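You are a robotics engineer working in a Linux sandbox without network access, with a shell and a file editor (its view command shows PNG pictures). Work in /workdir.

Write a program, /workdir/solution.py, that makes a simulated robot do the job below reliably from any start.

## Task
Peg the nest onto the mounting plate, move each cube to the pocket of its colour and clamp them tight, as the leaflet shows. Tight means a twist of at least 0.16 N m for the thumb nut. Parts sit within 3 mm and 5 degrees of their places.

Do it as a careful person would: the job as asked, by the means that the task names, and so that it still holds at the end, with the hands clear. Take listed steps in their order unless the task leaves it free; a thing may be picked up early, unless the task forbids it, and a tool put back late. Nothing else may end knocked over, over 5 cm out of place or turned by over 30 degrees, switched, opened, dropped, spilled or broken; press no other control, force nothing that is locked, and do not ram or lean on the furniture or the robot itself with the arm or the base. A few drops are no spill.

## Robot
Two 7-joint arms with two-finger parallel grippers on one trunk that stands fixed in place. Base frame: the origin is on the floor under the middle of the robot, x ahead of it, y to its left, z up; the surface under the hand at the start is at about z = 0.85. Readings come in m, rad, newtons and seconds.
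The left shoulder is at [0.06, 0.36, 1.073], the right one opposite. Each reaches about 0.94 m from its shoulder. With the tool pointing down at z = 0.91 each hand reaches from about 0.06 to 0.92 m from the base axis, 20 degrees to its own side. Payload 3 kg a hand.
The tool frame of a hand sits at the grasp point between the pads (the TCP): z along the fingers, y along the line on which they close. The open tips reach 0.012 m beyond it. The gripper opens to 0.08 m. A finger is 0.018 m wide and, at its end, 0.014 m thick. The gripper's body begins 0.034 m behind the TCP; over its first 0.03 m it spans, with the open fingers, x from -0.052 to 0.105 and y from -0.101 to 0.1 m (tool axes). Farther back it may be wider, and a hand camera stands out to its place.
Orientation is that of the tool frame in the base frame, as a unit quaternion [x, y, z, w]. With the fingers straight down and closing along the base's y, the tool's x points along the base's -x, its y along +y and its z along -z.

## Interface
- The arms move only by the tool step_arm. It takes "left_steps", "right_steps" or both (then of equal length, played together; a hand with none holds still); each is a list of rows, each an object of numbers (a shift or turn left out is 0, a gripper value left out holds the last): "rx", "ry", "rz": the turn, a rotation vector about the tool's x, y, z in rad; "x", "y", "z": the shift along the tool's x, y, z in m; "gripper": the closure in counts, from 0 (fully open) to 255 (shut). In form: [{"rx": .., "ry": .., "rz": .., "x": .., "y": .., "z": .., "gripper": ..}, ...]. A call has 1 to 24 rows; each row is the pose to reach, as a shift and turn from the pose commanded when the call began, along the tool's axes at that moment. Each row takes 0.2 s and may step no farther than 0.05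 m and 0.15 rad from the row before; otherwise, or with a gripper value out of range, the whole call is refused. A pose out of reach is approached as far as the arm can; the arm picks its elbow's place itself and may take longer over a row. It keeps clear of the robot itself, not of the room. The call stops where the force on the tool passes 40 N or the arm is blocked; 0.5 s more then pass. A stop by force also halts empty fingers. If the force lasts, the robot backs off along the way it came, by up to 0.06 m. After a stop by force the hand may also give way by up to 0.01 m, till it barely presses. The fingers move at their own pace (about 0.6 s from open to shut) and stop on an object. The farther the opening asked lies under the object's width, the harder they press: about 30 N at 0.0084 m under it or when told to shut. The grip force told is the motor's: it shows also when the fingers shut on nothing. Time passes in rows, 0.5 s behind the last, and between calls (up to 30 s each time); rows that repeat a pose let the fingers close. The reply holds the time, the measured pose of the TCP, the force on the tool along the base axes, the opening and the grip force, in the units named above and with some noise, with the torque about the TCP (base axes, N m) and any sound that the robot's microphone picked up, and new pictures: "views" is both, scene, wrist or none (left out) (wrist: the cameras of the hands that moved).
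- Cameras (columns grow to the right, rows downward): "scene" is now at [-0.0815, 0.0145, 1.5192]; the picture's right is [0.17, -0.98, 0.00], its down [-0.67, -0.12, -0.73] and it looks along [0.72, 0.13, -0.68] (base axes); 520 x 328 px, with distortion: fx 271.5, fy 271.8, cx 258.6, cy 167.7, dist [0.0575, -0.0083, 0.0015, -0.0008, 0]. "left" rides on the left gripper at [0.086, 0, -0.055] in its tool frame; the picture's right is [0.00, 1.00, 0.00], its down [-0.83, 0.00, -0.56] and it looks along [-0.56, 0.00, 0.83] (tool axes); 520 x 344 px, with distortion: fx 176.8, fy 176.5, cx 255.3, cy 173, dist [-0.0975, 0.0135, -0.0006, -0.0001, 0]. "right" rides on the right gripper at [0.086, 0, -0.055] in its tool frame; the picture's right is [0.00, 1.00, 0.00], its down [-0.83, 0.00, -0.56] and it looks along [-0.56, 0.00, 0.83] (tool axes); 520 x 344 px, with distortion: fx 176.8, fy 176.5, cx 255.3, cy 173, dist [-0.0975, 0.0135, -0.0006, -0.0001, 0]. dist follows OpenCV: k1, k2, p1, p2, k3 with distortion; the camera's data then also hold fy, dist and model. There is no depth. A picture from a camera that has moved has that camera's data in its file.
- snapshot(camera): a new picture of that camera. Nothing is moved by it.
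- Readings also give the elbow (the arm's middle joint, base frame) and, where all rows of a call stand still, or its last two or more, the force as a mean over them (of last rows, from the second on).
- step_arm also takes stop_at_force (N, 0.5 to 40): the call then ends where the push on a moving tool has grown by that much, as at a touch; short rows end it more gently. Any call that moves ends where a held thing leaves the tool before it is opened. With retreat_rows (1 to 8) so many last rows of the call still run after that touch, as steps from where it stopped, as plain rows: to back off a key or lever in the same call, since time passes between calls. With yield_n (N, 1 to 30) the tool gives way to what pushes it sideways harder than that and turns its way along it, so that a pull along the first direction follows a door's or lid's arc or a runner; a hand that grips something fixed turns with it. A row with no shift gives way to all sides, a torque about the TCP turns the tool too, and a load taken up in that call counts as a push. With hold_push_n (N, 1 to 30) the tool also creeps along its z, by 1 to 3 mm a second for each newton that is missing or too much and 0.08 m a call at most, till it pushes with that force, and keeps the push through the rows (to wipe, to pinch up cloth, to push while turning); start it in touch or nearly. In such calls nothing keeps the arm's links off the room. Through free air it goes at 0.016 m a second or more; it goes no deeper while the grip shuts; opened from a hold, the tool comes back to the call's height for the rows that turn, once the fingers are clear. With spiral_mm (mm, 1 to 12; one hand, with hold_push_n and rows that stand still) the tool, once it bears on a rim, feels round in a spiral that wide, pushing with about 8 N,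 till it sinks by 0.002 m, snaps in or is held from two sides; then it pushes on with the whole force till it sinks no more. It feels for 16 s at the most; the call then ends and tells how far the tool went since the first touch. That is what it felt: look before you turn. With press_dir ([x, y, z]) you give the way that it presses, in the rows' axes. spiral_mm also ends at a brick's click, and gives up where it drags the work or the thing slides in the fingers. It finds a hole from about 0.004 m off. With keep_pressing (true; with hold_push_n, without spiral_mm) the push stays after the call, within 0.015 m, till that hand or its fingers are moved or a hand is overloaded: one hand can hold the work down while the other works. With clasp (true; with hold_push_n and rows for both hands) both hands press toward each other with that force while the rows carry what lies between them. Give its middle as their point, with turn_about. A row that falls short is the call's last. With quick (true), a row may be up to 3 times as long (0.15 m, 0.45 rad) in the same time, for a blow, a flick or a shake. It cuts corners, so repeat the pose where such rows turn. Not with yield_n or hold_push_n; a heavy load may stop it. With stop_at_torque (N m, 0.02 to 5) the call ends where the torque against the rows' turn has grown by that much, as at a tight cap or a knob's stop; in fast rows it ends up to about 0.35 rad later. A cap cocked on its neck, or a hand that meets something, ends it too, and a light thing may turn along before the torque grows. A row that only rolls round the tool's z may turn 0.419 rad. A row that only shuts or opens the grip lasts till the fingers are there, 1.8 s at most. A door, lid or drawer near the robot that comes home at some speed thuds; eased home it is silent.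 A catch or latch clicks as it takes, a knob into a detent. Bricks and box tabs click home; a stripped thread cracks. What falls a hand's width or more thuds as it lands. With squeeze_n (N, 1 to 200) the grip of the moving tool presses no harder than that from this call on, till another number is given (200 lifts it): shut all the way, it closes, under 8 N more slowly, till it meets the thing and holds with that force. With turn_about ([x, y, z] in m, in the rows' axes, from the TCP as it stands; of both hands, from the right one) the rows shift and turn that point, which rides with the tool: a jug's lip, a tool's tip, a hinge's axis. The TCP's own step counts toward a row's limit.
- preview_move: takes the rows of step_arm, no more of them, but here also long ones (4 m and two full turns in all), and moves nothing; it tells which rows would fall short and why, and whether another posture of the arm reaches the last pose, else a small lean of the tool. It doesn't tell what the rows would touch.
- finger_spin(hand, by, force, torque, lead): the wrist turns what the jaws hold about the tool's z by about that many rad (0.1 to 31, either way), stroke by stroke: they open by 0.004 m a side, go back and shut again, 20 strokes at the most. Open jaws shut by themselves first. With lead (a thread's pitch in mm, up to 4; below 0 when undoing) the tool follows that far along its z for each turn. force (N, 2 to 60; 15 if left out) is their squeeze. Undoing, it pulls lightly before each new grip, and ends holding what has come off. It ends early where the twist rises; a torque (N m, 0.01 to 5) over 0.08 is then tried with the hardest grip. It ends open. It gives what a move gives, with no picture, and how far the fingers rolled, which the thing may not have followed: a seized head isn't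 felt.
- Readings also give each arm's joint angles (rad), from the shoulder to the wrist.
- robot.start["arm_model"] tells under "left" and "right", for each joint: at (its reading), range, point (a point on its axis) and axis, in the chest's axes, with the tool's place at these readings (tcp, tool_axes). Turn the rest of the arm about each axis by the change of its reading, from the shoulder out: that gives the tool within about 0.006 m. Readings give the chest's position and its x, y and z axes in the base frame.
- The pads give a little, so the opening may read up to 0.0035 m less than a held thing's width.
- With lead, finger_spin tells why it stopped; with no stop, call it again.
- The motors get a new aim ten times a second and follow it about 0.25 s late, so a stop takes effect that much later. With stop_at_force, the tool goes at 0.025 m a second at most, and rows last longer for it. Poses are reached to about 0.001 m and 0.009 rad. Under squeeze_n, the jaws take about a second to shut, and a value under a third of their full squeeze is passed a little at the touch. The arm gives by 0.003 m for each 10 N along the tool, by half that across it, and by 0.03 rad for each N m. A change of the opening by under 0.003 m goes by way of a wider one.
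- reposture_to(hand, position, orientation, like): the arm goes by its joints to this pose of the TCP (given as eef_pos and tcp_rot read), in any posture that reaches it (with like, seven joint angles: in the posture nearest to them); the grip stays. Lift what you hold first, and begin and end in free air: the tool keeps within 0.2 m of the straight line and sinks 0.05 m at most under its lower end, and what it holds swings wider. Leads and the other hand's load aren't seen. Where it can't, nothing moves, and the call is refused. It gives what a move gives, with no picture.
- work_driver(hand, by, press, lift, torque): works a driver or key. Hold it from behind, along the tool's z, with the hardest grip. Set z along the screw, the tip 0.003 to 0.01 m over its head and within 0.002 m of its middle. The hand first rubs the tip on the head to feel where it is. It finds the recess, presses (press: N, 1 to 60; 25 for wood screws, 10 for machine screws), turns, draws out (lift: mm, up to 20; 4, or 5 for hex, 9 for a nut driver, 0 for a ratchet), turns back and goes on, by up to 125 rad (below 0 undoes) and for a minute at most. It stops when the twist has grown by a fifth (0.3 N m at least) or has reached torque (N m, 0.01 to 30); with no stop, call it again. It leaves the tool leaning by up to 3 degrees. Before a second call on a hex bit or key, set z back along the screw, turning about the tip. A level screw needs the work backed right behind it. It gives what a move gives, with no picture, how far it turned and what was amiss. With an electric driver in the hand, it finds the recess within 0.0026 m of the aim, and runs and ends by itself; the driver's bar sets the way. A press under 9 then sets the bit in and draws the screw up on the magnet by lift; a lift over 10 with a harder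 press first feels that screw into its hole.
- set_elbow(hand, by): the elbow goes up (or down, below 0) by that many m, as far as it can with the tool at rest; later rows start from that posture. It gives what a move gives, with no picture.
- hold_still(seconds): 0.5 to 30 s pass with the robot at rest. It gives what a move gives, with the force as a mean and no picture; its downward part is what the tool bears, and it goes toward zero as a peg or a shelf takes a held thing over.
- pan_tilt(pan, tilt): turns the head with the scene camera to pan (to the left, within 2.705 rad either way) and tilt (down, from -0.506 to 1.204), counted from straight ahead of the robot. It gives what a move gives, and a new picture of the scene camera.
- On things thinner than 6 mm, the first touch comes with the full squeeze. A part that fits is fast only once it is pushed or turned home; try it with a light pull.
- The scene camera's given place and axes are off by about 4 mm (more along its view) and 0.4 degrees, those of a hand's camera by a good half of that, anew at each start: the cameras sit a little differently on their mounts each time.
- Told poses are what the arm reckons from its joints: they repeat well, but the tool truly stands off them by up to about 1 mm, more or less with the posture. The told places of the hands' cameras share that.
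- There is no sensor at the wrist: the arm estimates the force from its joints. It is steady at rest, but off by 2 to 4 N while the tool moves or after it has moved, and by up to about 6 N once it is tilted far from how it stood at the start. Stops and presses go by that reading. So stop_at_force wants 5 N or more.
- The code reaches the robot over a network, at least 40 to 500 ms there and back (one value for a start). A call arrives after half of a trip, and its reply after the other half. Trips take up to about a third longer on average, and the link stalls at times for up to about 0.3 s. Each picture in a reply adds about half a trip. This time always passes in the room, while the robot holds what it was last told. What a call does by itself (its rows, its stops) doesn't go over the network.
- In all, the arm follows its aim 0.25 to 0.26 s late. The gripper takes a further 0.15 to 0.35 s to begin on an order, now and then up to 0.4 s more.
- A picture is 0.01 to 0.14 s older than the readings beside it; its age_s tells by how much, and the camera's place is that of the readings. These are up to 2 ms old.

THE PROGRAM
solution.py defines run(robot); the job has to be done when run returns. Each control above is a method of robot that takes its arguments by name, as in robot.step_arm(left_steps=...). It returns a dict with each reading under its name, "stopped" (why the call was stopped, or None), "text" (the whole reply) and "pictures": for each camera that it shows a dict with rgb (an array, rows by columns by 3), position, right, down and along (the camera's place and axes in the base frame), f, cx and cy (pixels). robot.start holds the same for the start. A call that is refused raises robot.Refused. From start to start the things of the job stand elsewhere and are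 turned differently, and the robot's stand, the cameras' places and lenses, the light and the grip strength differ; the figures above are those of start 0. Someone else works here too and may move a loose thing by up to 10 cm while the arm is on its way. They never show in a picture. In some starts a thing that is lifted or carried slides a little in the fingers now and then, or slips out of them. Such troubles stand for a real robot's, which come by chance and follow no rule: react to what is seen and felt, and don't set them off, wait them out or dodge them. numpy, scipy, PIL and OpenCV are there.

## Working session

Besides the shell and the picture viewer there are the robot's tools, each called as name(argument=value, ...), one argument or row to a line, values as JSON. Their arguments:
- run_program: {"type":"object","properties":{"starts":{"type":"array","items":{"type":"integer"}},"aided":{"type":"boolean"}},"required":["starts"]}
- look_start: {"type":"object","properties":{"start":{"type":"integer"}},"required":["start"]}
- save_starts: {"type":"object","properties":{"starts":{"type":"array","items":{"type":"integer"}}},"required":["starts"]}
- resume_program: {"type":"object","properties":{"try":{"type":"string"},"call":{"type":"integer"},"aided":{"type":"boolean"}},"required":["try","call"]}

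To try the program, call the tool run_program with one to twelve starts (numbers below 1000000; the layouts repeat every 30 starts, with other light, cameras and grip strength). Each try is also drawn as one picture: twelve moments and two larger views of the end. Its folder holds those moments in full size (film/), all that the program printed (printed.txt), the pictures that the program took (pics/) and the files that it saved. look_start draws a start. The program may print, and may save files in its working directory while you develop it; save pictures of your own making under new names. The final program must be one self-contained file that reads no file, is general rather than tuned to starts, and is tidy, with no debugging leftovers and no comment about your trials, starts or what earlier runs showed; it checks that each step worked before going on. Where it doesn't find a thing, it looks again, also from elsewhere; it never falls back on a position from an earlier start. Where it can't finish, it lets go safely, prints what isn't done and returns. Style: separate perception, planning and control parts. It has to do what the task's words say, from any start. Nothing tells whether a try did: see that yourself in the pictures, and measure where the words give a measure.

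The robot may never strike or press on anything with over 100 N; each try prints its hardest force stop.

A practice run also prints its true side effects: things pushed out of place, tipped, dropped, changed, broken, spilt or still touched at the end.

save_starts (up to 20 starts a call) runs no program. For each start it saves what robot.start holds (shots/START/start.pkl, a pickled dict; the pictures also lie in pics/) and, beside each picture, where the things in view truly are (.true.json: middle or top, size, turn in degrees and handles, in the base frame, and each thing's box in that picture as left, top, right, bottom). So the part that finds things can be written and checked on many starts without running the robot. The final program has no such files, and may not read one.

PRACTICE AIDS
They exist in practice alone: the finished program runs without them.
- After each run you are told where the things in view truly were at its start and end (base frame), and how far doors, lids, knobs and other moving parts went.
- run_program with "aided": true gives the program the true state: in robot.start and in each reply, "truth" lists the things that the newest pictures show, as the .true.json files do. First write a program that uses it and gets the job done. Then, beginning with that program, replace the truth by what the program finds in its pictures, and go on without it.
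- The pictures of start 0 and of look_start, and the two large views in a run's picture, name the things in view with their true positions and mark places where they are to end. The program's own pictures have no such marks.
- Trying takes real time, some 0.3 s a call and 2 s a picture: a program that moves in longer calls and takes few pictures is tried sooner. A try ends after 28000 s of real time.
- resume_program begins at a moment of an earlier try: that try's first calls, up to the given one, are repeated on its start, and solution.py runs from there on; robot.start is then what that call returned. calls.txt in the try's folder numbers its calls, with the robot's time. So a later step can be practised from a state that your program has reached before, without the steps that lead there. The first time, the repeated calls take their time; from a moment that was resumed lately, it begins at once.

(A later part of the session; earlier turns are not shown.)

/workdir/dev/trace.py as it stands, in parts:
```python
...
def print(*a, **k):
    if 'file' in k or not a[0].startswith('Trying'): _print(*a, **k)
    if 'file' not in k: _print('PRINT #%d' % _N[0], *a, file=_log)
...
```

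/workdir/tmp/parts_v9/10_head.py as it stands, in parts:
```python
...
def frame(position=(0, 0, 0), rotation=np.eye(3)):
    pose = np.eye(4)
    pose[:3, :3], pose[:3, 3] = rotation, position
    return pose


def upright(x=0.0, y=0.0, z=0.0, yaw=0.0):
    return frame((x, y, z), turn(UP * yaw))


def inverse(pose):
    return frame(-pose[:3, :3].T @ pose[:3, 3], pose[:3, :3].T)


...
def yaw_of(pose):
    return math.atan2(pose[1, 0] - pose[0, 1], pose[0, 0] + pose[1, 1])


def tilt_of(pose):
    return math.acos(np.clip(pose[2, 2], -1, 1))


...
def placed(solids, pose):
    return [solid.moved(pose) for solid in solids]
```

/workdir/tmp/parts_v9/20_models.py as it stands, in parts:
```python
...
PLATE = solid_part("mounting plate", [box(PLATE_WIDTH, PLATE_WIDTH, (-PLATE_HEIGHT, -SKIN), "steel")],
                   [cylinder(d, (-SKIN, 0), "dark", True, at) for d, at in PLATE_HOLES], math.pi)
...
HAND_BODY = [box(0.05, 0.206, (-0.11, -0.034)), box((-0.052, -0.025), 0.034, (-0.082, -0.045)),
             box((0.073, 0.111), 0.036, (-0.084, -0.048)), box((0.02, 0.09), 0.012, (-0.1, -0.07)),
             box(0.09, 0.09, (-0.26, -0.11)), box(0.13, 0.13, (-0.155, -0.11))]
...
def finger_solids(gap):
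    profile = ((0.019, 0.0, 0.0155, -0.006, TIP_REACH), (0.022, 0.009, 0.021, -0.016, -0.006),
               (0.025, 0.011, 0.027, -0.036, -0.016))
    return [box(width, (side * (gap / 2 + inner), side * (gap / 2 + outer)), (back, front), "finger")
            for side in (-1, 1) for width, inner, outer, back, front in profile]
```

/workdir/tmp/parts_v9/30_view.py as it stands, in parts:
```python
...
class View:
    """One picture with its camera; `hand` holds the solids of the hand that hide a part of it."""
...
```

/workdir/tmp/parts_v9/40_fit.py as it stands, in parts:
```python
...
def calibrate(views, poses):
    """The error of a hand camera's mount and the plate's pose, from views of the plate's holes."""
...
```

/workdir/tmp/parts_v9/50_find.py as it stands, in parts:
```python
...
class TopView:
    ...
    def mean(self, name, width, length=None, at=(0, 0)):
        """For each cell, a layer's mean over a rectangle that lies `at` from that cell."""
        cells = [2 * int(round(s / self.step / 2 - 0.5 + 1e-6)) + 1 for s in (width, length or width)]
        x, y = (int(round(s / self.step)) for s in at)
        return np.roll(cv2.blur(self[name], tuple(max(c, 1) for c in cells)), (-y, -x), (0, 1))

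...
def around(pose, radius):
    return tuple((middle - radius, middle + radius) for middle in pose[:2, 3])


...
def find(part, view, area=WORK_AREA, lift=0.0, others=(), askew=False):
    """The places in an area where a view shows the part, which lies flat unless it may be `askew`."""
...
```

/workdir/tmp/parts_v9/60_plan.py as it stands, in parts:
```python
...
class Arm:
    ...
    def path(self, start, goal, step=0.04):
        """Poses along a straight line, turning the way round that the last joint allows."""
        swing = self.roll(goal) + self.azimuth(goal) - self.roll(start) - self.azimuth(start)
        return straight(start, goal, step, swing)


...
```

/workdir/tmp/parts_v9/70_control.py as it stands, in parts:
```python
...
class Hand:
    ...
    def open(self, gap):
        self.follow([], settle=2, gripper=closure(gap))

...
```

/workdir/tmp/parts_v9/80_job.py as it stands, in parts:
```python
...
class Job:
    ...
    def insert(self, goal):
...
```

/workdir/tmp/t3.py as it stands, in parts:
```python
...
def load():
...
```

```bash
cd /workdir && cat dev/sheet.py && ls runs/050_start1207/pics/*.png | wc -l && ls runs/050_start1207/pics/*.png | xargs -n1 basename | tr '\n' ' ' | cut -c1-2600
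```

```text
from PIL import Image, ImageDraw
import glob,os,sys
run,a,b=sys.argv[1],int(sys.argv[2]),int(sys.argv[3])
num=lambda f:int(os.path.basename(f).split('_')[0])
fs=[f for f in sorted(glob.glob(f'/workdir/runs/{run}/pics/*.png'),key=num) if a<=num(f)<=b][:16]
o=Image.new('RGB',(1600,265*((len(fs)+3)//4)))
for i,f in enumerate(fs):
    im=Image.open(f).resize((400,265),Image.LANCZOS); ImageDraw.Draw(im).text((4,4),run[-3:]+':'+os.path.basename(f)[:-4],fill=(255,255,0)); o.paste(im,((i%4)*400,(i//4)*265))
o.save('/workdir/tmp/sheet.png')
223
000_left.png 000_right.png 000_scene.png 004_left.png 006_right.png 009_left.png 013_right.png 016_right.png 018_right.png 021_right.png 023_right.png 026_right.png 032_left.png 034_left.png 037_left.png 040_left.png 042_left.png 048_right.png 050_right.png 058_right.png 064_right.png 067_right.png 069_right.png 077_right.png 083_right.png 085_right.png 088_right.png 095_right.png 102_right.png 105_right.png 112_right.png 117_right.png 120_right.png 122_right.png 129_right.png 137_right.png 143_right.png 145_right.png 147_right.png 154_right.png 161_right.png 163_right.png 170_right.png 175_right.png 179_left.png 181_left.png 188_left.png 195_left.png 197_left.png 199_left.png 209_left.png 211_left.png 213_left.png 220_left.png 225_left.png 230_right.png 232_right.png 234_right.png 237_left.png 239_right.png 241_left.png 245_right.png 248_left.png 252_right.png 255_left.png 258_right.png 262_right.png 264_right.png 266_right.png 269_left.png 271_right.png 273_left.png 277_right.png 280_left.png 284_right.png 286_right.png 292_right.png 299_right.png 301_right.png 308_right.png 315_right.png 317_right.png 323_right.png 329_right.png 331_right.png 338_right.png 343_right.png 345_right.png 347_right.png 353_right.png 358_right.png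 360_right.png 362_right.png 369_right.png 375_right.png 378_right.png 381_left.png 384_right.png 386_right.png 393_right.png 400_right.png 402_right.png 408_right.png 414_right.png 416_right.png 422_right.png 428_right.png 430_right.png 432_right.png 438_right.png 444_right.png 447_right.png 450_left.png 453_right.png 455_right.png 462_right.png 468_right.png 470_right.png 477_right.png 483_right.png 485_right.png 491_right.png 497_right.png 499_right.png 501_right.png 507_right.png 514_right.png 516_right.png 519_left.png 523_right.png 525_right.png 531_right.png 537_right.png 539_right.png 546_right.png 552_right.png 554_right.png 560_right.png 565_right.png 567_right.png 569_right.png 575_right.png 582_right.png 584_right.png 587_left.png 590_right.png 593_right.png 599_right.png 605_right.png 607_right.png 614_right.png 620_right.png 622_right.png 628_right.png 633_right.png 635_right.png 637_right.png 643_right.png 649_right.png 652_right.png 655_left.png 658_right.png 660_right.png 666_right.png 673_right.png 675_right.png 681_right.png 687_right.png 689_right.png 695_right.png 700_right.png 702_right.png 704_right.png 710_right.png 716_right.png 719_right.png 722_left.png 725_right.png 727_right.png 733_right.png 739_right.png 742_right.png 748_right.png 754_right.png 756_right.png 762_right.png 767_right.png 769_right.png 
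```

View /workdir/runs/050_start1207/film.png

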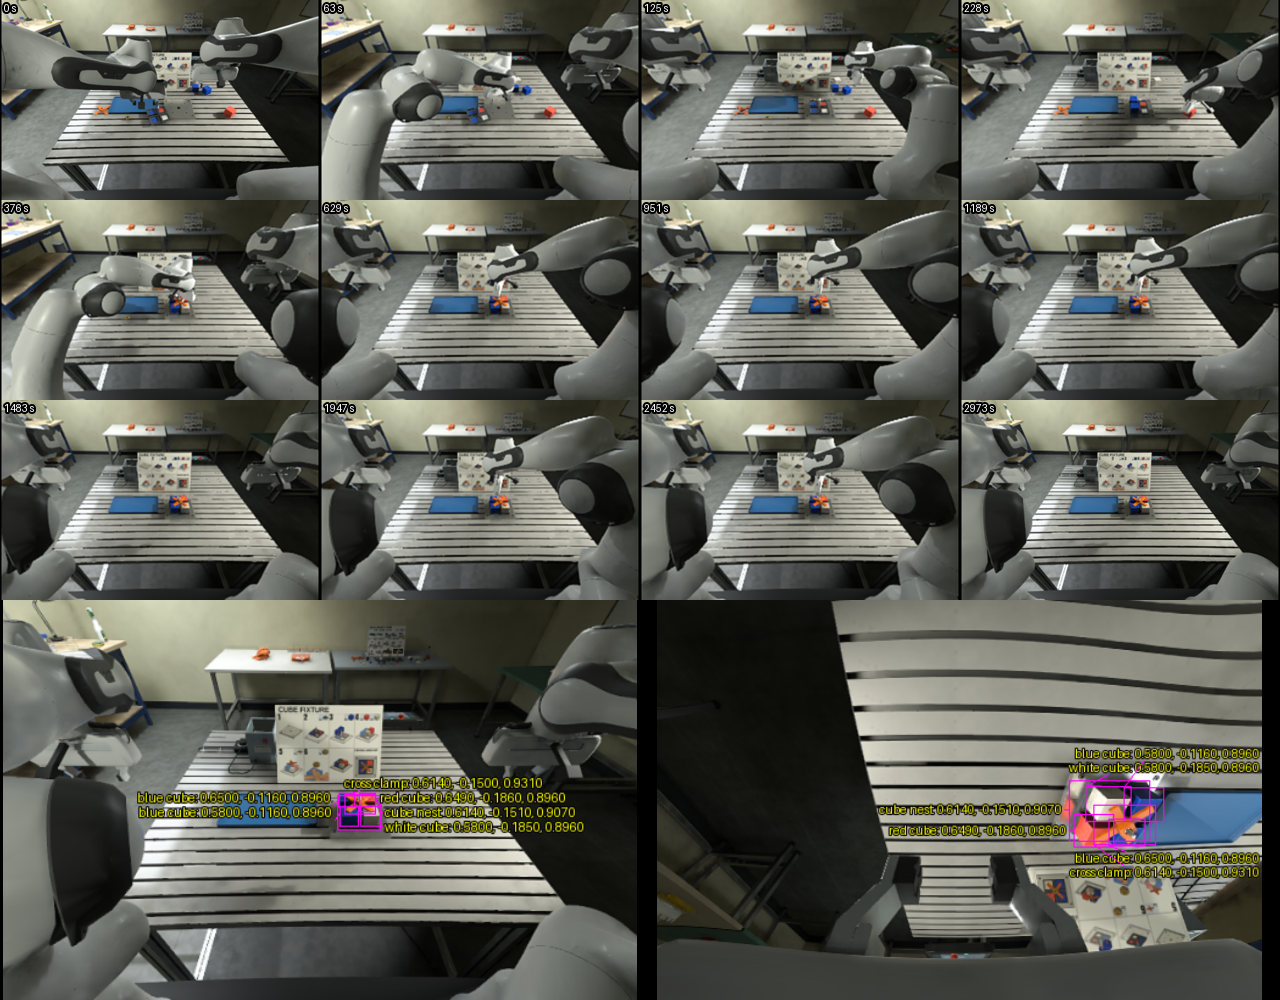

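```bash
cd /workdir && python3 dev/sheet.py 050_start1207 195 255 && cp tmp/sheet.png tmp/sheetA.png && python3 dev/sheet.py 050_start1207 258 329 && cp tmp/sheet.png tmp/sheetB.png && python3 dev/sheet.py 050_start1207 330 402 && cp tmp/sheet.png tmp/sheetC.png; sed -n 196,232p runs/050_start1207/calls.txt | tr '\n' ';'
```

```text
196 488.7 s snapshot;197 493.4 s step_arm;198 494.8 s step_arm;199 494.9 s snapshot;200 496.6 s step_arm;201 496.7 s snapshot;202 500.4 s step_arm;203 500.5 s snapshot;204 505.3 s step_arm;205 509.4 s step_arm;206 509.5 s snapshot;207 517.1 s step_arm;208 522.4 s step_arm;209 522.5 s snapshot;210 557.8 s step_arm;211 561.4 s step_arm;212 561.5 s snapshot;213 565.6 s step_arm;214 570.7 s step_arm;215 570.8 s snapshot;216 580.0 s step_arm;217 585.5 s step_arm;218 585.6 s snapshot;219 595.7 s step_arm;220 597.2 s step_arm;221 597.3 s snapshot;222 604.5 s step_arm;223 604.5 s snapshot;224 608.6 s step_arm;225 608.8 s snapshot;226 613.5 s step_arm;227 614.9 s step_arm;228 615.1 s snapshot;229 617.0 s step_arm;230 617.1 s snapshot;231 620.8 s step_arm;232 620.9 s snapshot;
```

View /workdir/tmp/sheetA.png

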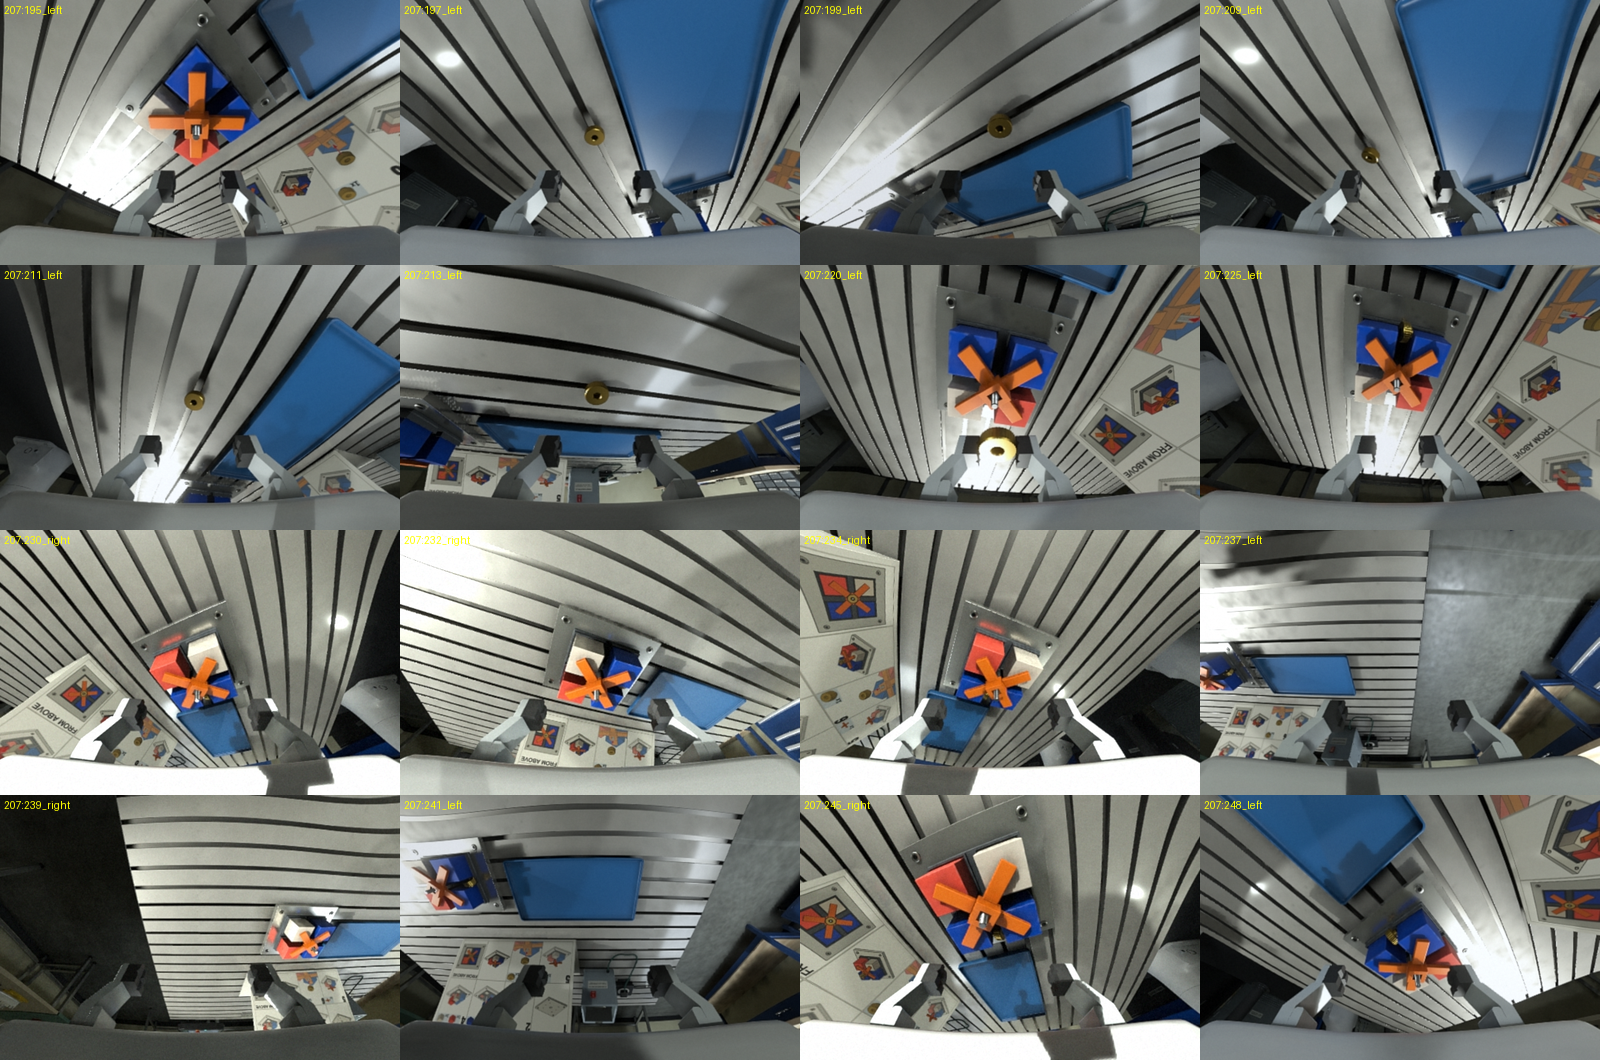

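View /workdir/tmp/sheetB.png

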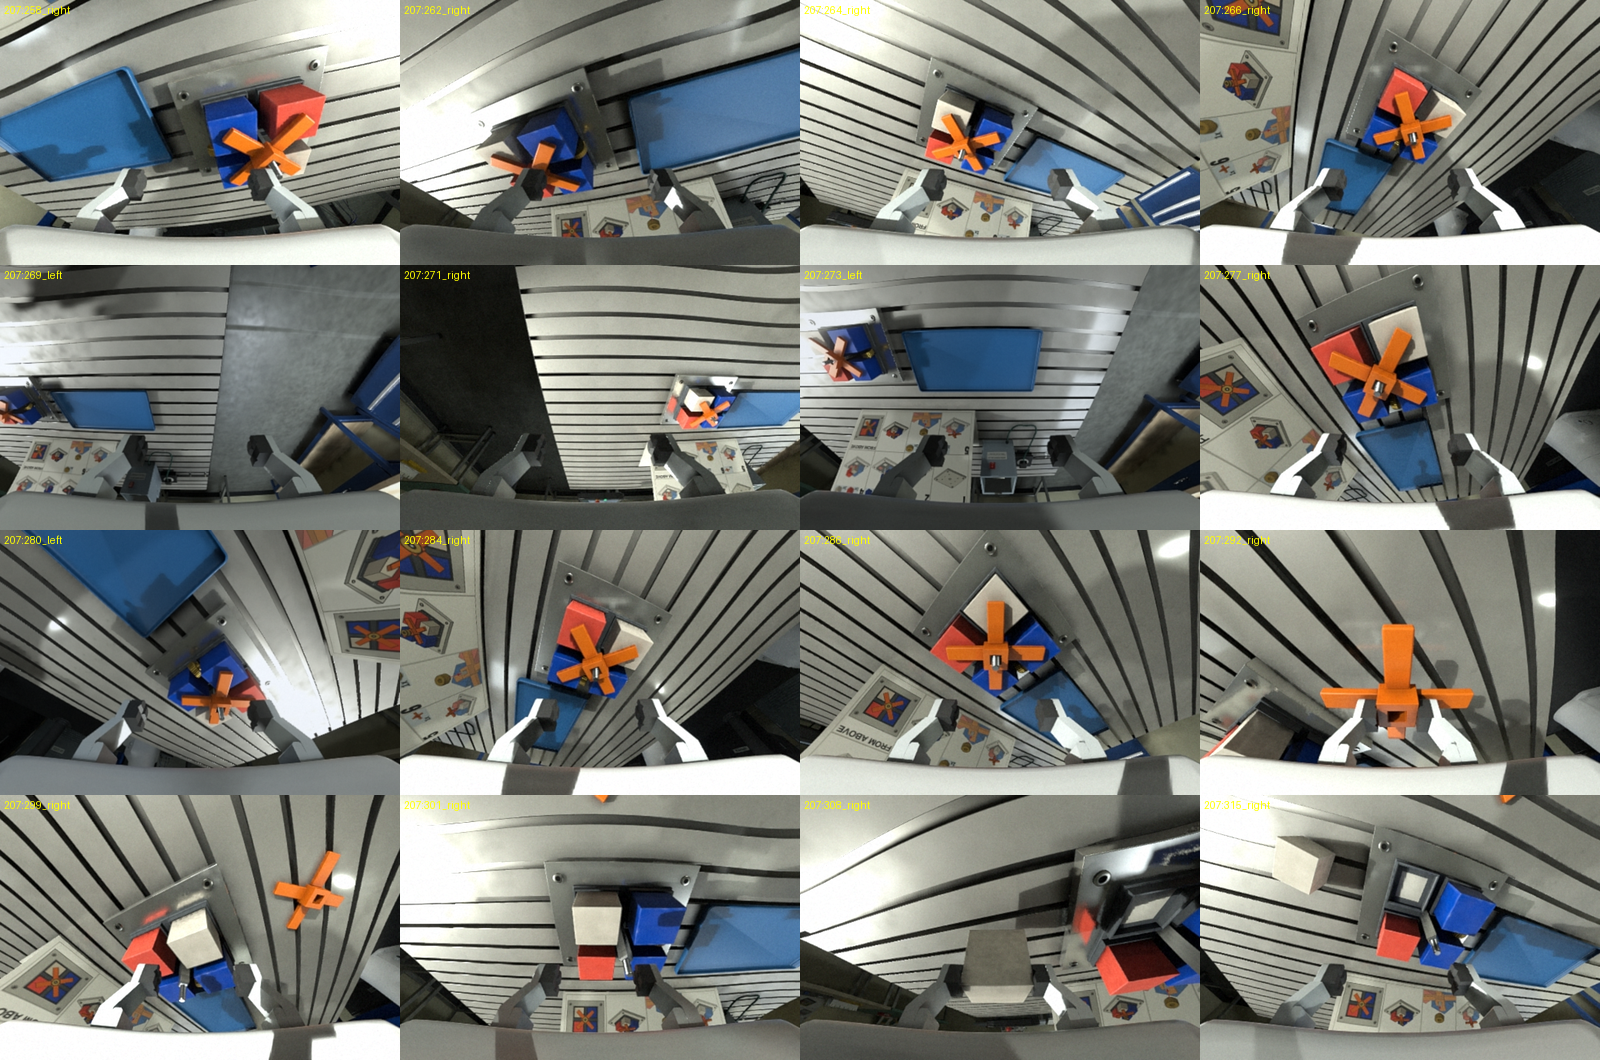

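View /workdir/tmp/sheetC.png

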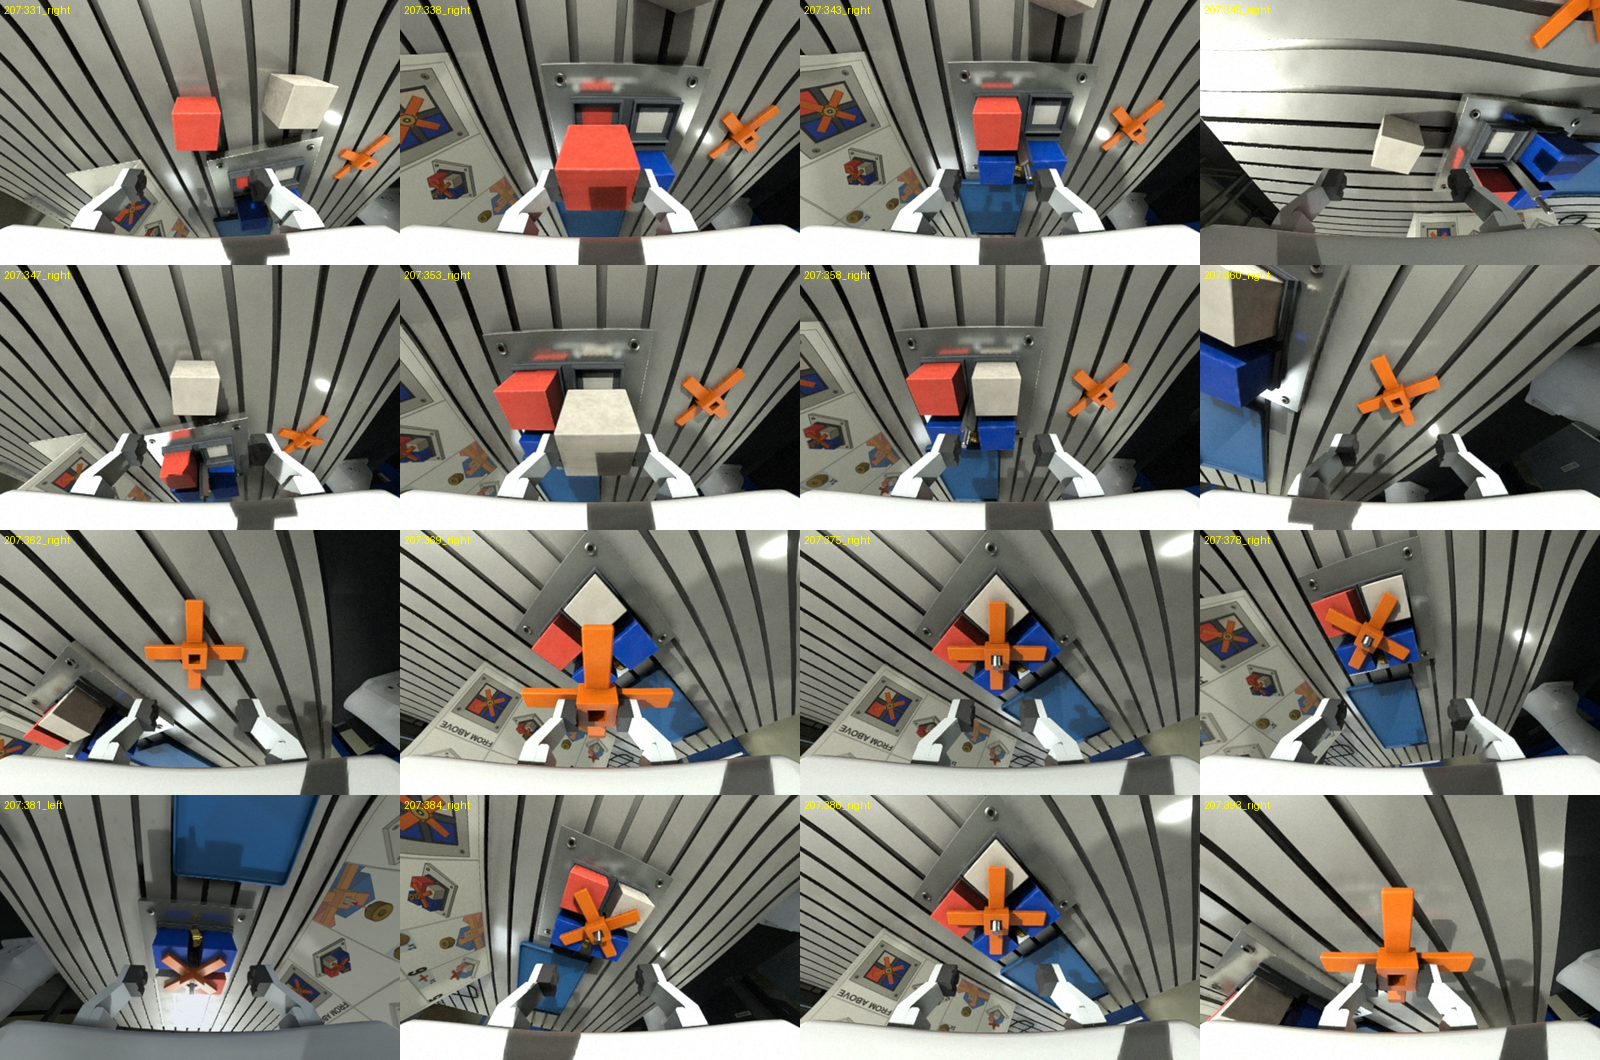

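```bash
cd /workdir && python3 - <<'E'
import cv2,numpy as np,glob
d='runs/050_start1207/pics/'
def crop(f,x,y,r=45):
    im=cv2.imread(f); return cv2.resize(im[max(y-r,0):y+r,x-r:x+r],(400,400),interpolation=cv2.INTER_CUBIC)
t=[crop(d+'199_left.png',259,163,30),crop(d+'209_left.png',222,203,30),crop(d+'211_left.png',253,176,30),crop(d+'213_left.png',256,166,30),
   crop(d+'220_left.png',256,215,60),crop(d+'225_left.png',262,120,60)]
for s in ('050_start1021','050_start1238'):
    # the picture with the nut in hand
    fs=sorted(glob.glob('runs/'+s+'/pics/*.png'))
    best=max(fs[-8:],key=lambda f:(lambda p:(p[...,2]-p[...,0]).clip(0).mean()*((p[...,1]/ (p[...,2]+1)).mean()>0.7))(cv2.imread(f)[215:245,240:272].astype(float)))
    print(best); t.append(crop(best,256,215,60))
cv2.imwrite('tmp/z.png',np.vstack([np.hstack(t[:4]),np.hstack(t[4:])]))
E
grep -n "" runs/050_start1207/calls.txt | sed -n 160,196p | cut -d: -f2 | tr '\n' ';'; cat dev/parts/45_nut.py
```

```text
runs/050_start1021/pics/184_left.png
runs/050_start1238/pics/170_left.png
160 380.5 s step_arm;161 380.6 s snapshot;162 391.7 s step_arm;163 391.9 s snapshot;164 395.2 s step_arm;165 395.4 s snapshot;166 407.1 s step_arm;167 408.6 s step_arm;168 411.7 s step_arm;169 413.1 s step_arm;170 414.9 s step_arm;171 416.9 s step_arm;172 428.6 s step_arm;173 428.8 s snapshot;174 434.6 s step_arm;175 434.7 s snapshot;176 438.9 s step_arm;177 439.0 s snapshot;178 448.9 s step_arm;179 450.6 s step_arm;180 453.8 s step_arm;181 455.5 s step_arm;182 460.0 s step_arm;183 460.1 s snapshot;184 464.9 s step_arm;185 467.8 s step_arm;186 469.4 s step_arm;187 471.4 s step_arm;188 471.5 s snapshot;189 476.5 s step_arm;190 477.9 s step_arm;191 481.4 s step_arm;192 481.5 s snapshot;193 484.4 s step_arm;194 484.5 s snapshot;195 488.6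 s step_arm;196 488.7 s snapshot;# --------------------------------------------------------------------------
# Perception: the nut, which is small, glares and may lie any way up
# --------------------------------------------------------------------------

PATCH = np.array([point for point in plane_grid(((-0.024, 0.024),) * 2, 0.0015, 0).reshape(-1, 3)
                  if np.linalg.norm(point) < 0.024])
# The tilts of its axis from which the nut is fitted, each with a number of headings.
NUT_TILTS = ((0, 1), (0.45, 6), (0.97, 8), (QUARTER, 12), (2.17, 8), (2.69, 6), (math.pi, 1))
UPTURNED_ODDS = 1.14    # the boss of an upturned nut has faint edges, which lower the support of a true fit


def gold_round(view, middle):
    """Points round a place, square to the line of sight, and how much each shows gold, glare or orange."""
    sight = unit(middle - view.eye)
    across = unit(np.cross(sight, view.pose[:3, 1]))
    points = middle + PATCH @ [across, np.cross(sight, across), sight]
    rgb, seen = view.sample(view.project(points)), view.sees(points)
    gold = likeness("gold", rgb)
    glare = ramp(rgb[:, 1], 1.25, 1.55) * (1 - gold)
    return points[seen], gold[seen], glare[seen], likeness("orange", rgb)[seen]


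def gold_overlap(solids, views, others):
    """The share that a nut's outline and the patches of gold in the views have in common.

    Within the outline, glare counts where there is gold as well, and so does the orange of a mirrored red cube.
    """
    paints = np.array([solid.paint for solid in solids] + ["hidden"] * len(others) + ["beside"])
    both = either = 0.0
    for view in views:
        points, gold, glare, orange = gold_round(view, solids[0].pose[:3, 3])
        met = paints[cast(view.eye, points - view.eye, solids + list(others))[1]]
        inside, outside = met == "gold", np.isin(met, ("hidden", "beside"))
        metal = np.maximum(gold, 0.8 * orange)[inside].sum()
        both += metal + min(glare[inside].sum(), 3 * metal)
        either += inside.sum() + gold[outside].sum()
    return both / max(either, 20)


def gold_middle(views, guess):
    """The place near a guess at which the lines of sight to the patches of gold meet."""
    middle = guess
    for _ in range(5):
        stiffness, pull = 0.01 * np.eye(3), 0.01 * guess
        for view in views:
            points, gold, glare, _ = gold_round(view, middle)
            if gold.sum() > 10:
                sight = unit(np.average(points, 0, gold + 0.3 * glare) - view.eye)
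                across = np.eye(3) - np.outer(sight, sight)
                stiffness, pull = stiffness + across, pull + across @ view.eye
        middle = np.linalg.solve(stiffness, pull)
    return middle


def in_stance(match, yaw):
    """A match of the nut, told in the stance that is nearest to how it lies; lying flat, it has the given yaw."""
    tilt, (x, y, _) = tilt_of(match.pose), match.pose[:3, 2]
    own = upright(*match.pose[:3, 3], math.atan2(y, x)) @ frame(rotation=turn((0, tilt, 0)))
    nearest = round(tilt / QUARTER)
    part, pose = NUTS[nearest], own @ inverse((np.eye(4), ON_RIM, UPTURNED)[nearest])
    return replace(match, part=part, pose=pose if part is NUT_ON_RIM else pose @ upright(yaw=yaw - yaw_of(pose)))


def fit_nut(stance, guess, views, **options):
    """Fit the nut from all directions of its axis."""
    middle = gold_middle(views, (guess @ stance.solids[0].pose)[:3, 3])
    starts = [upright(*middle, heading) @ frame(rotation=turn((0, tilt, 0))) @ upright(z=-KNURL_Z)
              for tilt, count in NUT_TILTS for heading in np.linspace(0, 2 * math.pi, count, False)]
    matches = [in_stance(fit(NUT, start, views, NUT_POSE, **options), yaw_of(guess)) for start in starts]
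    return max(matches, key=lambda match: match.quality * (UPTURNED_ODDS if match.part is UPTURNED_NUT else 1))
```

View /workdir/tmp/z.png

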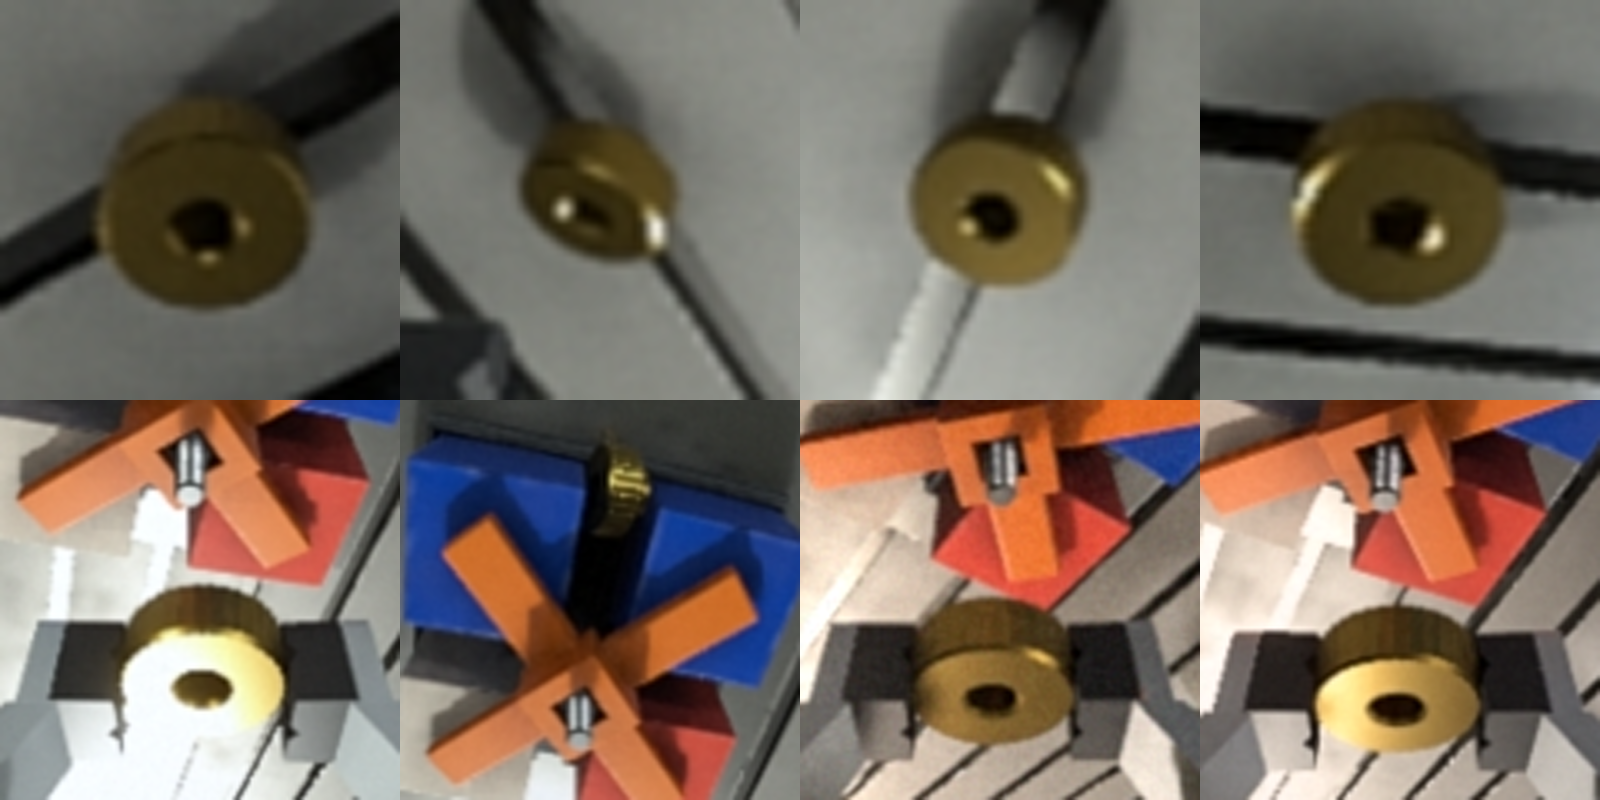

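```bash
cd /workdir && cat dev/parts/50_find.py; sed -n 1,400p dev/parts/40_fit.py | grep -n "^def \|^[A-Z_]* =\|^[A-Z_, ]* =" 
```

```text
# --------------------------------------------------------------------------
# Perception: searching the table
# --------------------------------------------------------------------------

class TopView:
    """A view as seen from straight above on one level, turned so that its x lies along a yaw."""

    def __init__(self, layers, origin, step, yaw):
        rows, columns = layers["seen"].shape
        cos, sin = abs(math.cos(yaw)), abs(math.sin(yaw))
        self.size = (int(columns * cos + rows * sin) + 1, int(columns * sin + rows * cos) + 1)
        spin = turn(UP * yaw)[:2, :2]
        self.warp = np.column_stack([spin, np.array([columns, rows]) / 2 - spin @ self.size / 2])
        self.layers, self.origin, self.step, self.turned = layers, origin, step, {}

    def __getitem__(self, name):
        if name not in self.turned:
            if name in ("edge x", "edge y"):
                slope = cv2.Sobel(self["rgb"], -1, int(name == "edge x"), int(name == "edge y")) / 4
                contrast = np.linalg.norm(slope, axis=2) / (self["rgb"].mean(2) + 0.25)
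                self.turned[name] = contrast / (contrast + 0.12)
            else:
                if name not in self.layers:
                    self.layers[name] = likeness(name, self.layers["rgb"]) * self.layers["seen"]
                self.turned[name] = cv2.warpAffine(self.layers[name].astype(np.float32), self.warp, self.size,
                                                   flags=cv2.INTER_LINEAR | cv2.WARP_INVERSE_MAP)
        return self.turned[name]

    def mean(self, name, width, length=None, at=(0, 0)):
        """For each cell, a layer's mean over a rectangle that lies `at` from that cell."""
        cells = [2 * int(round(s / self.step / 2 - 0.5 + 1e-6)) + 1 for s in (width, length or width)]
        x, y = (int(round(s / self.step)) for s in at)
        return np.roll(cv2.blur(self[name], tuple(max(c, 1) for c in cells)), (-y, -x), (0, 1))

    def place(self, row, column):
        return self.origin + self.warp @ (column, row, 1) * self.step


def plate_score(top):
    hole = top.mean("light", 0.04) - top.mean("light", 0.014)
    small = [top.mean("light", 0.018, at=at) - top.mean("light", 0.005, at=at) for _, at in PLATE_HOLES[1:]]
    lines = np.minimum(top.mean("edge x", 0.05, 0.12, (0.04, 0)), top.mean("edge x", 0.05, 0.12, (-0.04, 0)))
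    return (np.minimum(hole, 0.8) + np.mean(np.clip(small, -0.1, 0.15), axis=0) * 5 - 2 * lines) * top.mean("seen", 0.1)


def nest_score(top):
    def patch(colour, i, j):
        at = (i * POCKET_OFFSET, j * POCKET_OFFSET)
        return 2 * top.mean(colour, 0.034, at=at) - 1.5 * top.mean(colour, 0.06, at=at)
    return sum(patch(*pocket) for pocket in POCKETS) / 4


def clamp_score(top):
    arms = (top.mean("orange", 0.112, 0.014) + top.mean("orange", 0.014, 0.112)) / 2
    return arms - top.mean("orange", 0.12)


def nut_score(top):
    return top.mean("gold", 0.024) - top.mean("gold", 0.06)


def tray_score(top):
    return 2 * top.mean("tray", 0.17, 0.34) - top.mean("tray", 0.21, 0.38)


def cube_score(colour):
    def score(top):
        half = CUBE_SIZE / 2
        sides = [top.mean("edge x", 0.005, 0.04, (s * half, 0)) for s in (-1, 1)]
        sides += [top.mean("edge y", 0.04, 0.005, (0, s * half)) for s in (-1, 1)]
        rough = top.mean("edge x", 0.036) + top.mean("edge y", 0.036)
        outline = np.mean(np.sqrt(np.maximum(sides, 0)), axis=0) ** 2
        return (outline - rough * 0.7 + 0.2) * top.mean(colour, 0.044) ** 2 * top.mean("seen", 0.06) ** 2
    return score


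@dataclass(frozen=True)
class Search:
    """How a part is looked for and when it counts as found."""
    score: object       # rates each cell of a TopView as the part's place
    rest: float         # the height of the part's origin when it lies on the table
    level: float        # the height over its origin at which the score looks
    yaws: np.ndarray
    freedom: tuple
    least_score: float
    least_quality: float


SEARCHES = {
    PLATE: Search(plate_score, TABLE_Z + PLATE_HEIGHT, 0, np.radians(np.arange(-12, 13, 3)),
                  (0.02, 0.02, 0.004, 0.01, 0.01, 0.5), 0.3, 0.65),
    NEST: Search(nest_score, TABLE_Z + 0.011, FLOOR_Z, np.radians(np.arange(0, 360, 10)), ANY_POSE, 0.3, 0.45),
    CLAMP: Search(clamp_score, TABLE_Z + 0.002, ARM_HEIGHT, np.radians(np.arange(0, 90, 6)),
                  (0.02, 0.02, 0.004, 0.03, 0.03, 0.5), 0.3, 0.45),
    **dict.fromkeys(NUTS, Search(nut_score, TABLE_Z, 0.012, np.zeros(1),
                                 (0.02, 0.02, 0.003, 0.2, 0.2, 0.01), 0.2, 0.3)),
    TRAY: Search(tray_score, TABLE_Z, 0.008, np.radians(np.arange(0, 180, 10)), ON_TABLE, 0.3, 0.15),
    **{part: Search(cube_score(colour), TABLE_Z, CUBE_SIZE, np.radians(np.arange(0, 90, 6)),
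                    (0.02, 0.02, 0.002, 0.004, 0.004, 0.5), 0.2, 0.72 if colour == "white" else 0.55)
       for colour, part in CUBES.items()},
}


def around(pose, radius):
    return tuple((middle - radius, middle + radius) for middle in pose[:2, 3])


def candidates(part, view, area, lift, screens, count=4):
    """The likeliest poses of a part in one view, if it lies flat, `lift` over the table."""
    search, step = SEARCHES[part], 0.002
    points = plane_grid(area, step, search.rest + search.level + lift)
    coarse = points[::3, ::3]
    seen = view.sees(coarse.reshape(-1, 3)).reshape(coarse.shape[:2])
    seen &= np.linalg.norm(coarse - view.eye, axis=2) < 2.8 * (view.eye[2] - TABLE_Z)
    seen &= cast(view.eye, coarse.reshape(-1, 3) - view.eye, screens)[0].reshape(seen.shape) > 1
    if not seen.any():
        return []
    rows, columns = (slice(3 * i.min(), 3 * i.max() + 3) for i in np.nonzero(seen))
    points = points[rows, columns]
    seen = np.kron(seen, np.ones((3, 3)))[rows, columns][:points.shape[0], :points.shape[1]]
    rgb = view.sample(view.project(points))
    layers = {"rgb": rgb, "light": np.log(rgb[..., 1]), "seen": seen}
    found = []
    for yaw in search.yaws:
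        top = TopView(layers, points[0, 0, :2], step, yaw)
        score = search.score(top).astype(np.float32) * (top["seen"] > 0.5)
        peaks = (score >= cv2.dilate(score, np.ones((15, 15)))) & (score > search.least_score)
        found += [(score[r, c], upright(*top.place(r, c), search.rest + lift, yaw))
                  for r, c in zip(*np.nonzero(peaks))]
    best = []
    for _, pose in sorted(found, key=lambda item: -item[0]):
        if len(best) < count and all(flat_distance(pose, other) > 0.012 for other in best):
            best.append(pose)
    return best


def find(part, view, area=WORK_AREA, lift=0.0, others=(), askew=False):
    """The places in an area where a view shows the part, which lies flat unless it may be `askew`."""
    search, matches = SEARCHES[part], []
    for guess in candidates(part, view, area, lift, others):
        reach = np.clip(0.006 * view.focal[0] / np.linalg.norm(guess[:3, 3] - view.eye), 3, 8)
        match = fit(part, guess, [view], search.freedom, reach, others=others)
        if askew and match.quality < search.least_quality and match.colour > 0.6:
            match = fit_freely(part, guess, [view], reach=reach, others=others)
        matches += [match] if match.quality >= search.least_quality else []
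    return matches


6:ON_TABLE = (0.02, 0.02, 0.001, 0.004, 0.004, 0.5)
7:ANY_POSE = (0.02, 0.02, 0.006, 0.1, 0.1, 0.5)
8:NUT_POSE = (0.01, 0.01, 0.006, 0.2, 0.2, 0.2)
9:SEATED_POSE = (0.01, 0.01, 0.0005, 0.02, 0.02, 0.1)
10:IN_HAND = (0.003, 0.0007, 0.004, 0.01, 0.1, 0.015)
11:COCKED = (0.003, 0.002, 0.004, 0.1, 0.1, 0.015)
12:NEARBY = (0.005, 0.005, 0.0003, 0.002, 0.002, 0.015)
13:IN_PLACE = (0.001, 0.001, 0.0003, 0.002, 0.002, 0.015)
14:CONFIRMED, GOOD_FIT = 0.45, 0.7
15:PIXEL_NOISE = 0.5
16:EDGE_EVIDENCE = 20      # the errors along an edge are alike, so a view counts as this many points at most
33:def edge_points(solids, spacing):
56:def colour_step(paint_a, paint_b):
65:def visible_edges(view, solids, others):
92:def find_edges(view, points, normals, steps, reach):
113:def observe(view, part, pose, reach, others=()):
122:def edge_errors(view, pose, seen, camera=None):
127:def nudged(pose, change, axes):
131:def fit(part, guess, views, freedom, reach=5.0, axes=np.eye(3), others=(), start=np.zeros(6), lit=True):
159:def fit_from(starts, part, guess, views, freedom, good, **options):
169:def starts_about(**changes):
175:SETTLINGS = starts_about(z=(-0.005, 0.005), rx=(-0.25, 0.25), ry=(-0.25, 0.25))
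176:SHIFTS = starts_about(x=(-0.005, 0.005), y=(-0.005, 0.005))
177:SLIDES = starts_about(x=(-0.005, 0.005), z=(0.005, 0.01, 0.015), ry=(-0.2, 0.2))
180:def fit_freely(part, guess, views, **options):
185:def fit_in_hand(part, guess, view, tool):
198:def colour_share(part, pose, views, others=()):
215:def calibrate(views, poses):
```

```bash
cd /workdir && sed -n 125,215p dev/parts/40_fit.py; cat > dev/t_off.py <<'E'
import sys,json,glob,math
sys.path.insert(0,'/workdir')
import numpy as np, cv2
exec(''.join(open(f).read() for f in sorted(glob.glob('/workdir/dev/parts/*.py'))))
np.set_printoptions(precision=4,suppress=True,linewidth=200)
LOCAL=frame((0.086,0,-0.055),np.column_stack([[0,1,0],[-0.8264,0,-0.5631],[-0.5631,0,0.8264]]))
def view(run,name,corr=np.zeros(6),bias=np.zeros(3),gap=0.08):
    d='/workdir/runs/'+run+'/pics/'
    p=json.load(open(d+name+'.json')); p['rgb']=cv2.imread(d+name+'.png')[...,::-1]
    p['position']=np.array(p['position'])
    cam=frame(p['position']+bias,Rotation.from_matrix(np.column_stack([p['right'],p['down'],p['along']])).as_matrix())
    tool=cam@inverse(LOCAL)
    v=View(p,corr,bias,placed(finger_solids(gap)+HAND_BODY[:1],tool)); v.tool=tool
    return v
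def calib(run,names,xy):
    vs,ps=[],[]
    for n in names:
        v=view(run,n); ms=find(PLATE,v,around(upright(*xy,0.865),0.12))
        if ms: vs.append(v); ps.append(max(ms,key=lambda m:m.quality).pose)
    return calibrate(vs,ps)
def P(T): return '(%.4f %.4f %.4f y%.1f t%.1f)' % (*T[:3, 3], math.degrees(yaw_of(T)), math.degrees(tilt_of(T)))
E
cat > tmp/a.py <<'E'
exec(open('/workdir/dev/t_off.py').read())
R='050_start1207'
out=[]
for names in (['016_right','018_right','021_right','023_right','026_right'],['032_left','034_left','037_left','040_left','042_left']):
    c,seen=calib(R,names,(0.615,-0.151)); out.append((c.round(6).tolist(),seen[:3,3].round(6).tolist()+[math.degrees(yaw_of(seen))]))
print(out); json.dump(out,open('/workdir/tmp/cal1207.json','w'))
E
python3 tmp/a.py
cat > solution.py <<'E'
import pickle
def run(robot):
    s=robot.start
    r=robot.snapshot(camera='left')
    print([t for t in r['truth'] if t['name']=='thumb nut'])
    r=robot.step_arm(left_steps=[{}])
    print(r['text'][:700])
E
```

```text
def nudged(pose, change, axes):
    return frame(pose[:3, 3] + axes @ change[:3], turn(axes @ change[3:]) @ pose[:3, :3])


def fit(part, guess, views, freedom, reach=5.0, axes=np.eye(3), others=(), start=np.zeros(6), lit=True):
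    """Fit the part's edges to the views, beginning at the guess changed by `start`.

    Colours count only for a part that is `lit`, that is, not in the shade of the hand.
    """
    change, prior = np.array(start, float), np.diag(1 / np.square(freedom))
    for span in (reach, reach * 0.7, max(reach * 0.45, 1.5), 1.5, 1.5):
        seen = [observe(view, part, nudged(guess, change, axes), span, others) for view in views]
        weights = np.concatenate([s[3] * EDGE_EVIDENCE / max(s[3].sum(), EDGE_EVIDENCE) for s in seen])

        def errors(trial):
            pose = nudged(guess, trial, axes)
            return np.concatenate([edge_errors(view, pose, s) for view, s in zip(views, seen)])

        error = errors(change)
        slopes = np.column_stack([(errors(change + d) - error) / 1e-5 for d in np.eye(6) * 1e-5])
        step = np.zeros(6)
        for scale in np.geomspace(span * 0.7, max(span * 0.2, 0.4), 4):
            trust = weights / (1 + ((error + slopes @ step) / scale) ** 2) ** 2 / PIXEL_NOISE ** 2
            step = -np.linalg.solve(slopes.T @ (slopes * trust[:, None]) + prior,
                                    slopes.T @ (trust * error) + prior @ change)
        change += step
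    pose = nudged(guess, change, axes)
    hits = np.concatenate([s[3] for s in seen]) * ramp(np.abs(errors(change)), 1.2, 0.6)
    colour = colour_share(part, pose, views, others) if lit else 1.0
    return Match(part, pose, hits.sum() / max(len(hits), 1), colour, len(hits))


def fit_from(starts, part, guess, views, freedom, good, **options):
    """Fit from one start after the other till the quality is good; else the best of these fits."""
    matches = []
    for start in starts:
        matches.append(fit(part, guess, views, freedom, start=start, **options))
        if matches[-1].quality >= good:
            break
    return max(matches, key=lambda match: match.quality)


def starts_about(**changes):
    """Starts for a fit, the nearest first: all blends of the given changes of x, y, z, rx, ry and rz."""
    values = [(0.0,) + changes.get(name, ()) for name in ("x", "y", "z", "rx", "ry", "rz")]
    return sorted(itertools.product(*values), key=lambda s: math.hypot(*s[:3]) + 0.03 * math.hypot(*s[3:]))


SETTLINGS = starts_about(z=(-0.005, 0.005), rx=(-0.25, 0.25), ry=(-0.25, 0.25))
SHIFTS = starts_about(x=(-0.005, 0.005), y=(-0.005, 0.005))
SLIDES = starts_about(x=(-0.005, 0.005), z=(0.005, 0.01, 0.015), ry=(-0.2, 0.2))


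def fit_freely(part, guess, views, **options):
    """Fit a part that may also lie higher, lower or tilted."""
    return fit_from(SETTLINGS, part, guess, views, ANY_POSE, GOOD_FIT, **options)


def fit_in_hand(part, guess, view, tool):
    """The pose of a part between the pads; None if it does not lie there as it should.

    Flat faces lie square to the pads, but the round nut may be cocked toward one of them.
    """
    def fitted(freedom):
        return fit_from(SLIDES, part, guess, [view], freedom, GOOD_FIT, reach=6.0, axes=tool[:3, :3], lit=False)

    match = fitted(IN_HAND)
    cocked = part is NUT and match.quality < 0.6 and abs(fitted(COCKED).pose[:3, 2] @ tool[:3, 1]) > 0.15
    return None if cocked or match.quality < CONFIRMED else match.pose


def colour_share(part, pose, views, others=()):
    """The share of the part's visible painted tops that show their paint, for the worst paint."""
    solids, shares = placed(part.solids, pose), {}
    if part in NUTS:
        return float(ramp(gold_overlap(solids, views, others), 0.2, 0.7))
    spread = np.array([(x, y, 1) for x in np.linspace(-0.7, 0.7, 5) for y in np.linspace(-0.7, 0.7, 5)])
    for view, (number, solid) in itertools.product(views, enumerate(solids)):
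        if solid.traced and solid.paint in PAINTS and solid.half[:2].min() > 0.007:
            points = transform(solid.pose, spread * solid.half * ((0.8, 0.8, 1) if solid.round else 1))
            first = cast(view.eye, points - view.eye, solids + list(others) + view.hand)[1]
            pixels = view.project(points)
            pixels = pixels[(first == number) & view.contains(pixels)]
            if len(pixels):
                shares.setdefault(solid.paint, []).extend(likeness(solid.paint, view.sample(pixels)))
    return min((float(np.mean(s)) for s in shares.values() if len(s) >= 8), default=0.0)


def calibrate(views, poses):
[([-0.000247, 0.001964, -1.6e-05, -0.002754, 0.000795, 0.000859], [0.614319, -0.150991, 0.865, -0.1377398874441231]), ([-0.001737, 0.002119, -0.001861, 0.000448, 0.007476, -0.005097], [0.615008, -0.150566, 0.865, 0.2507895917820667])]
```

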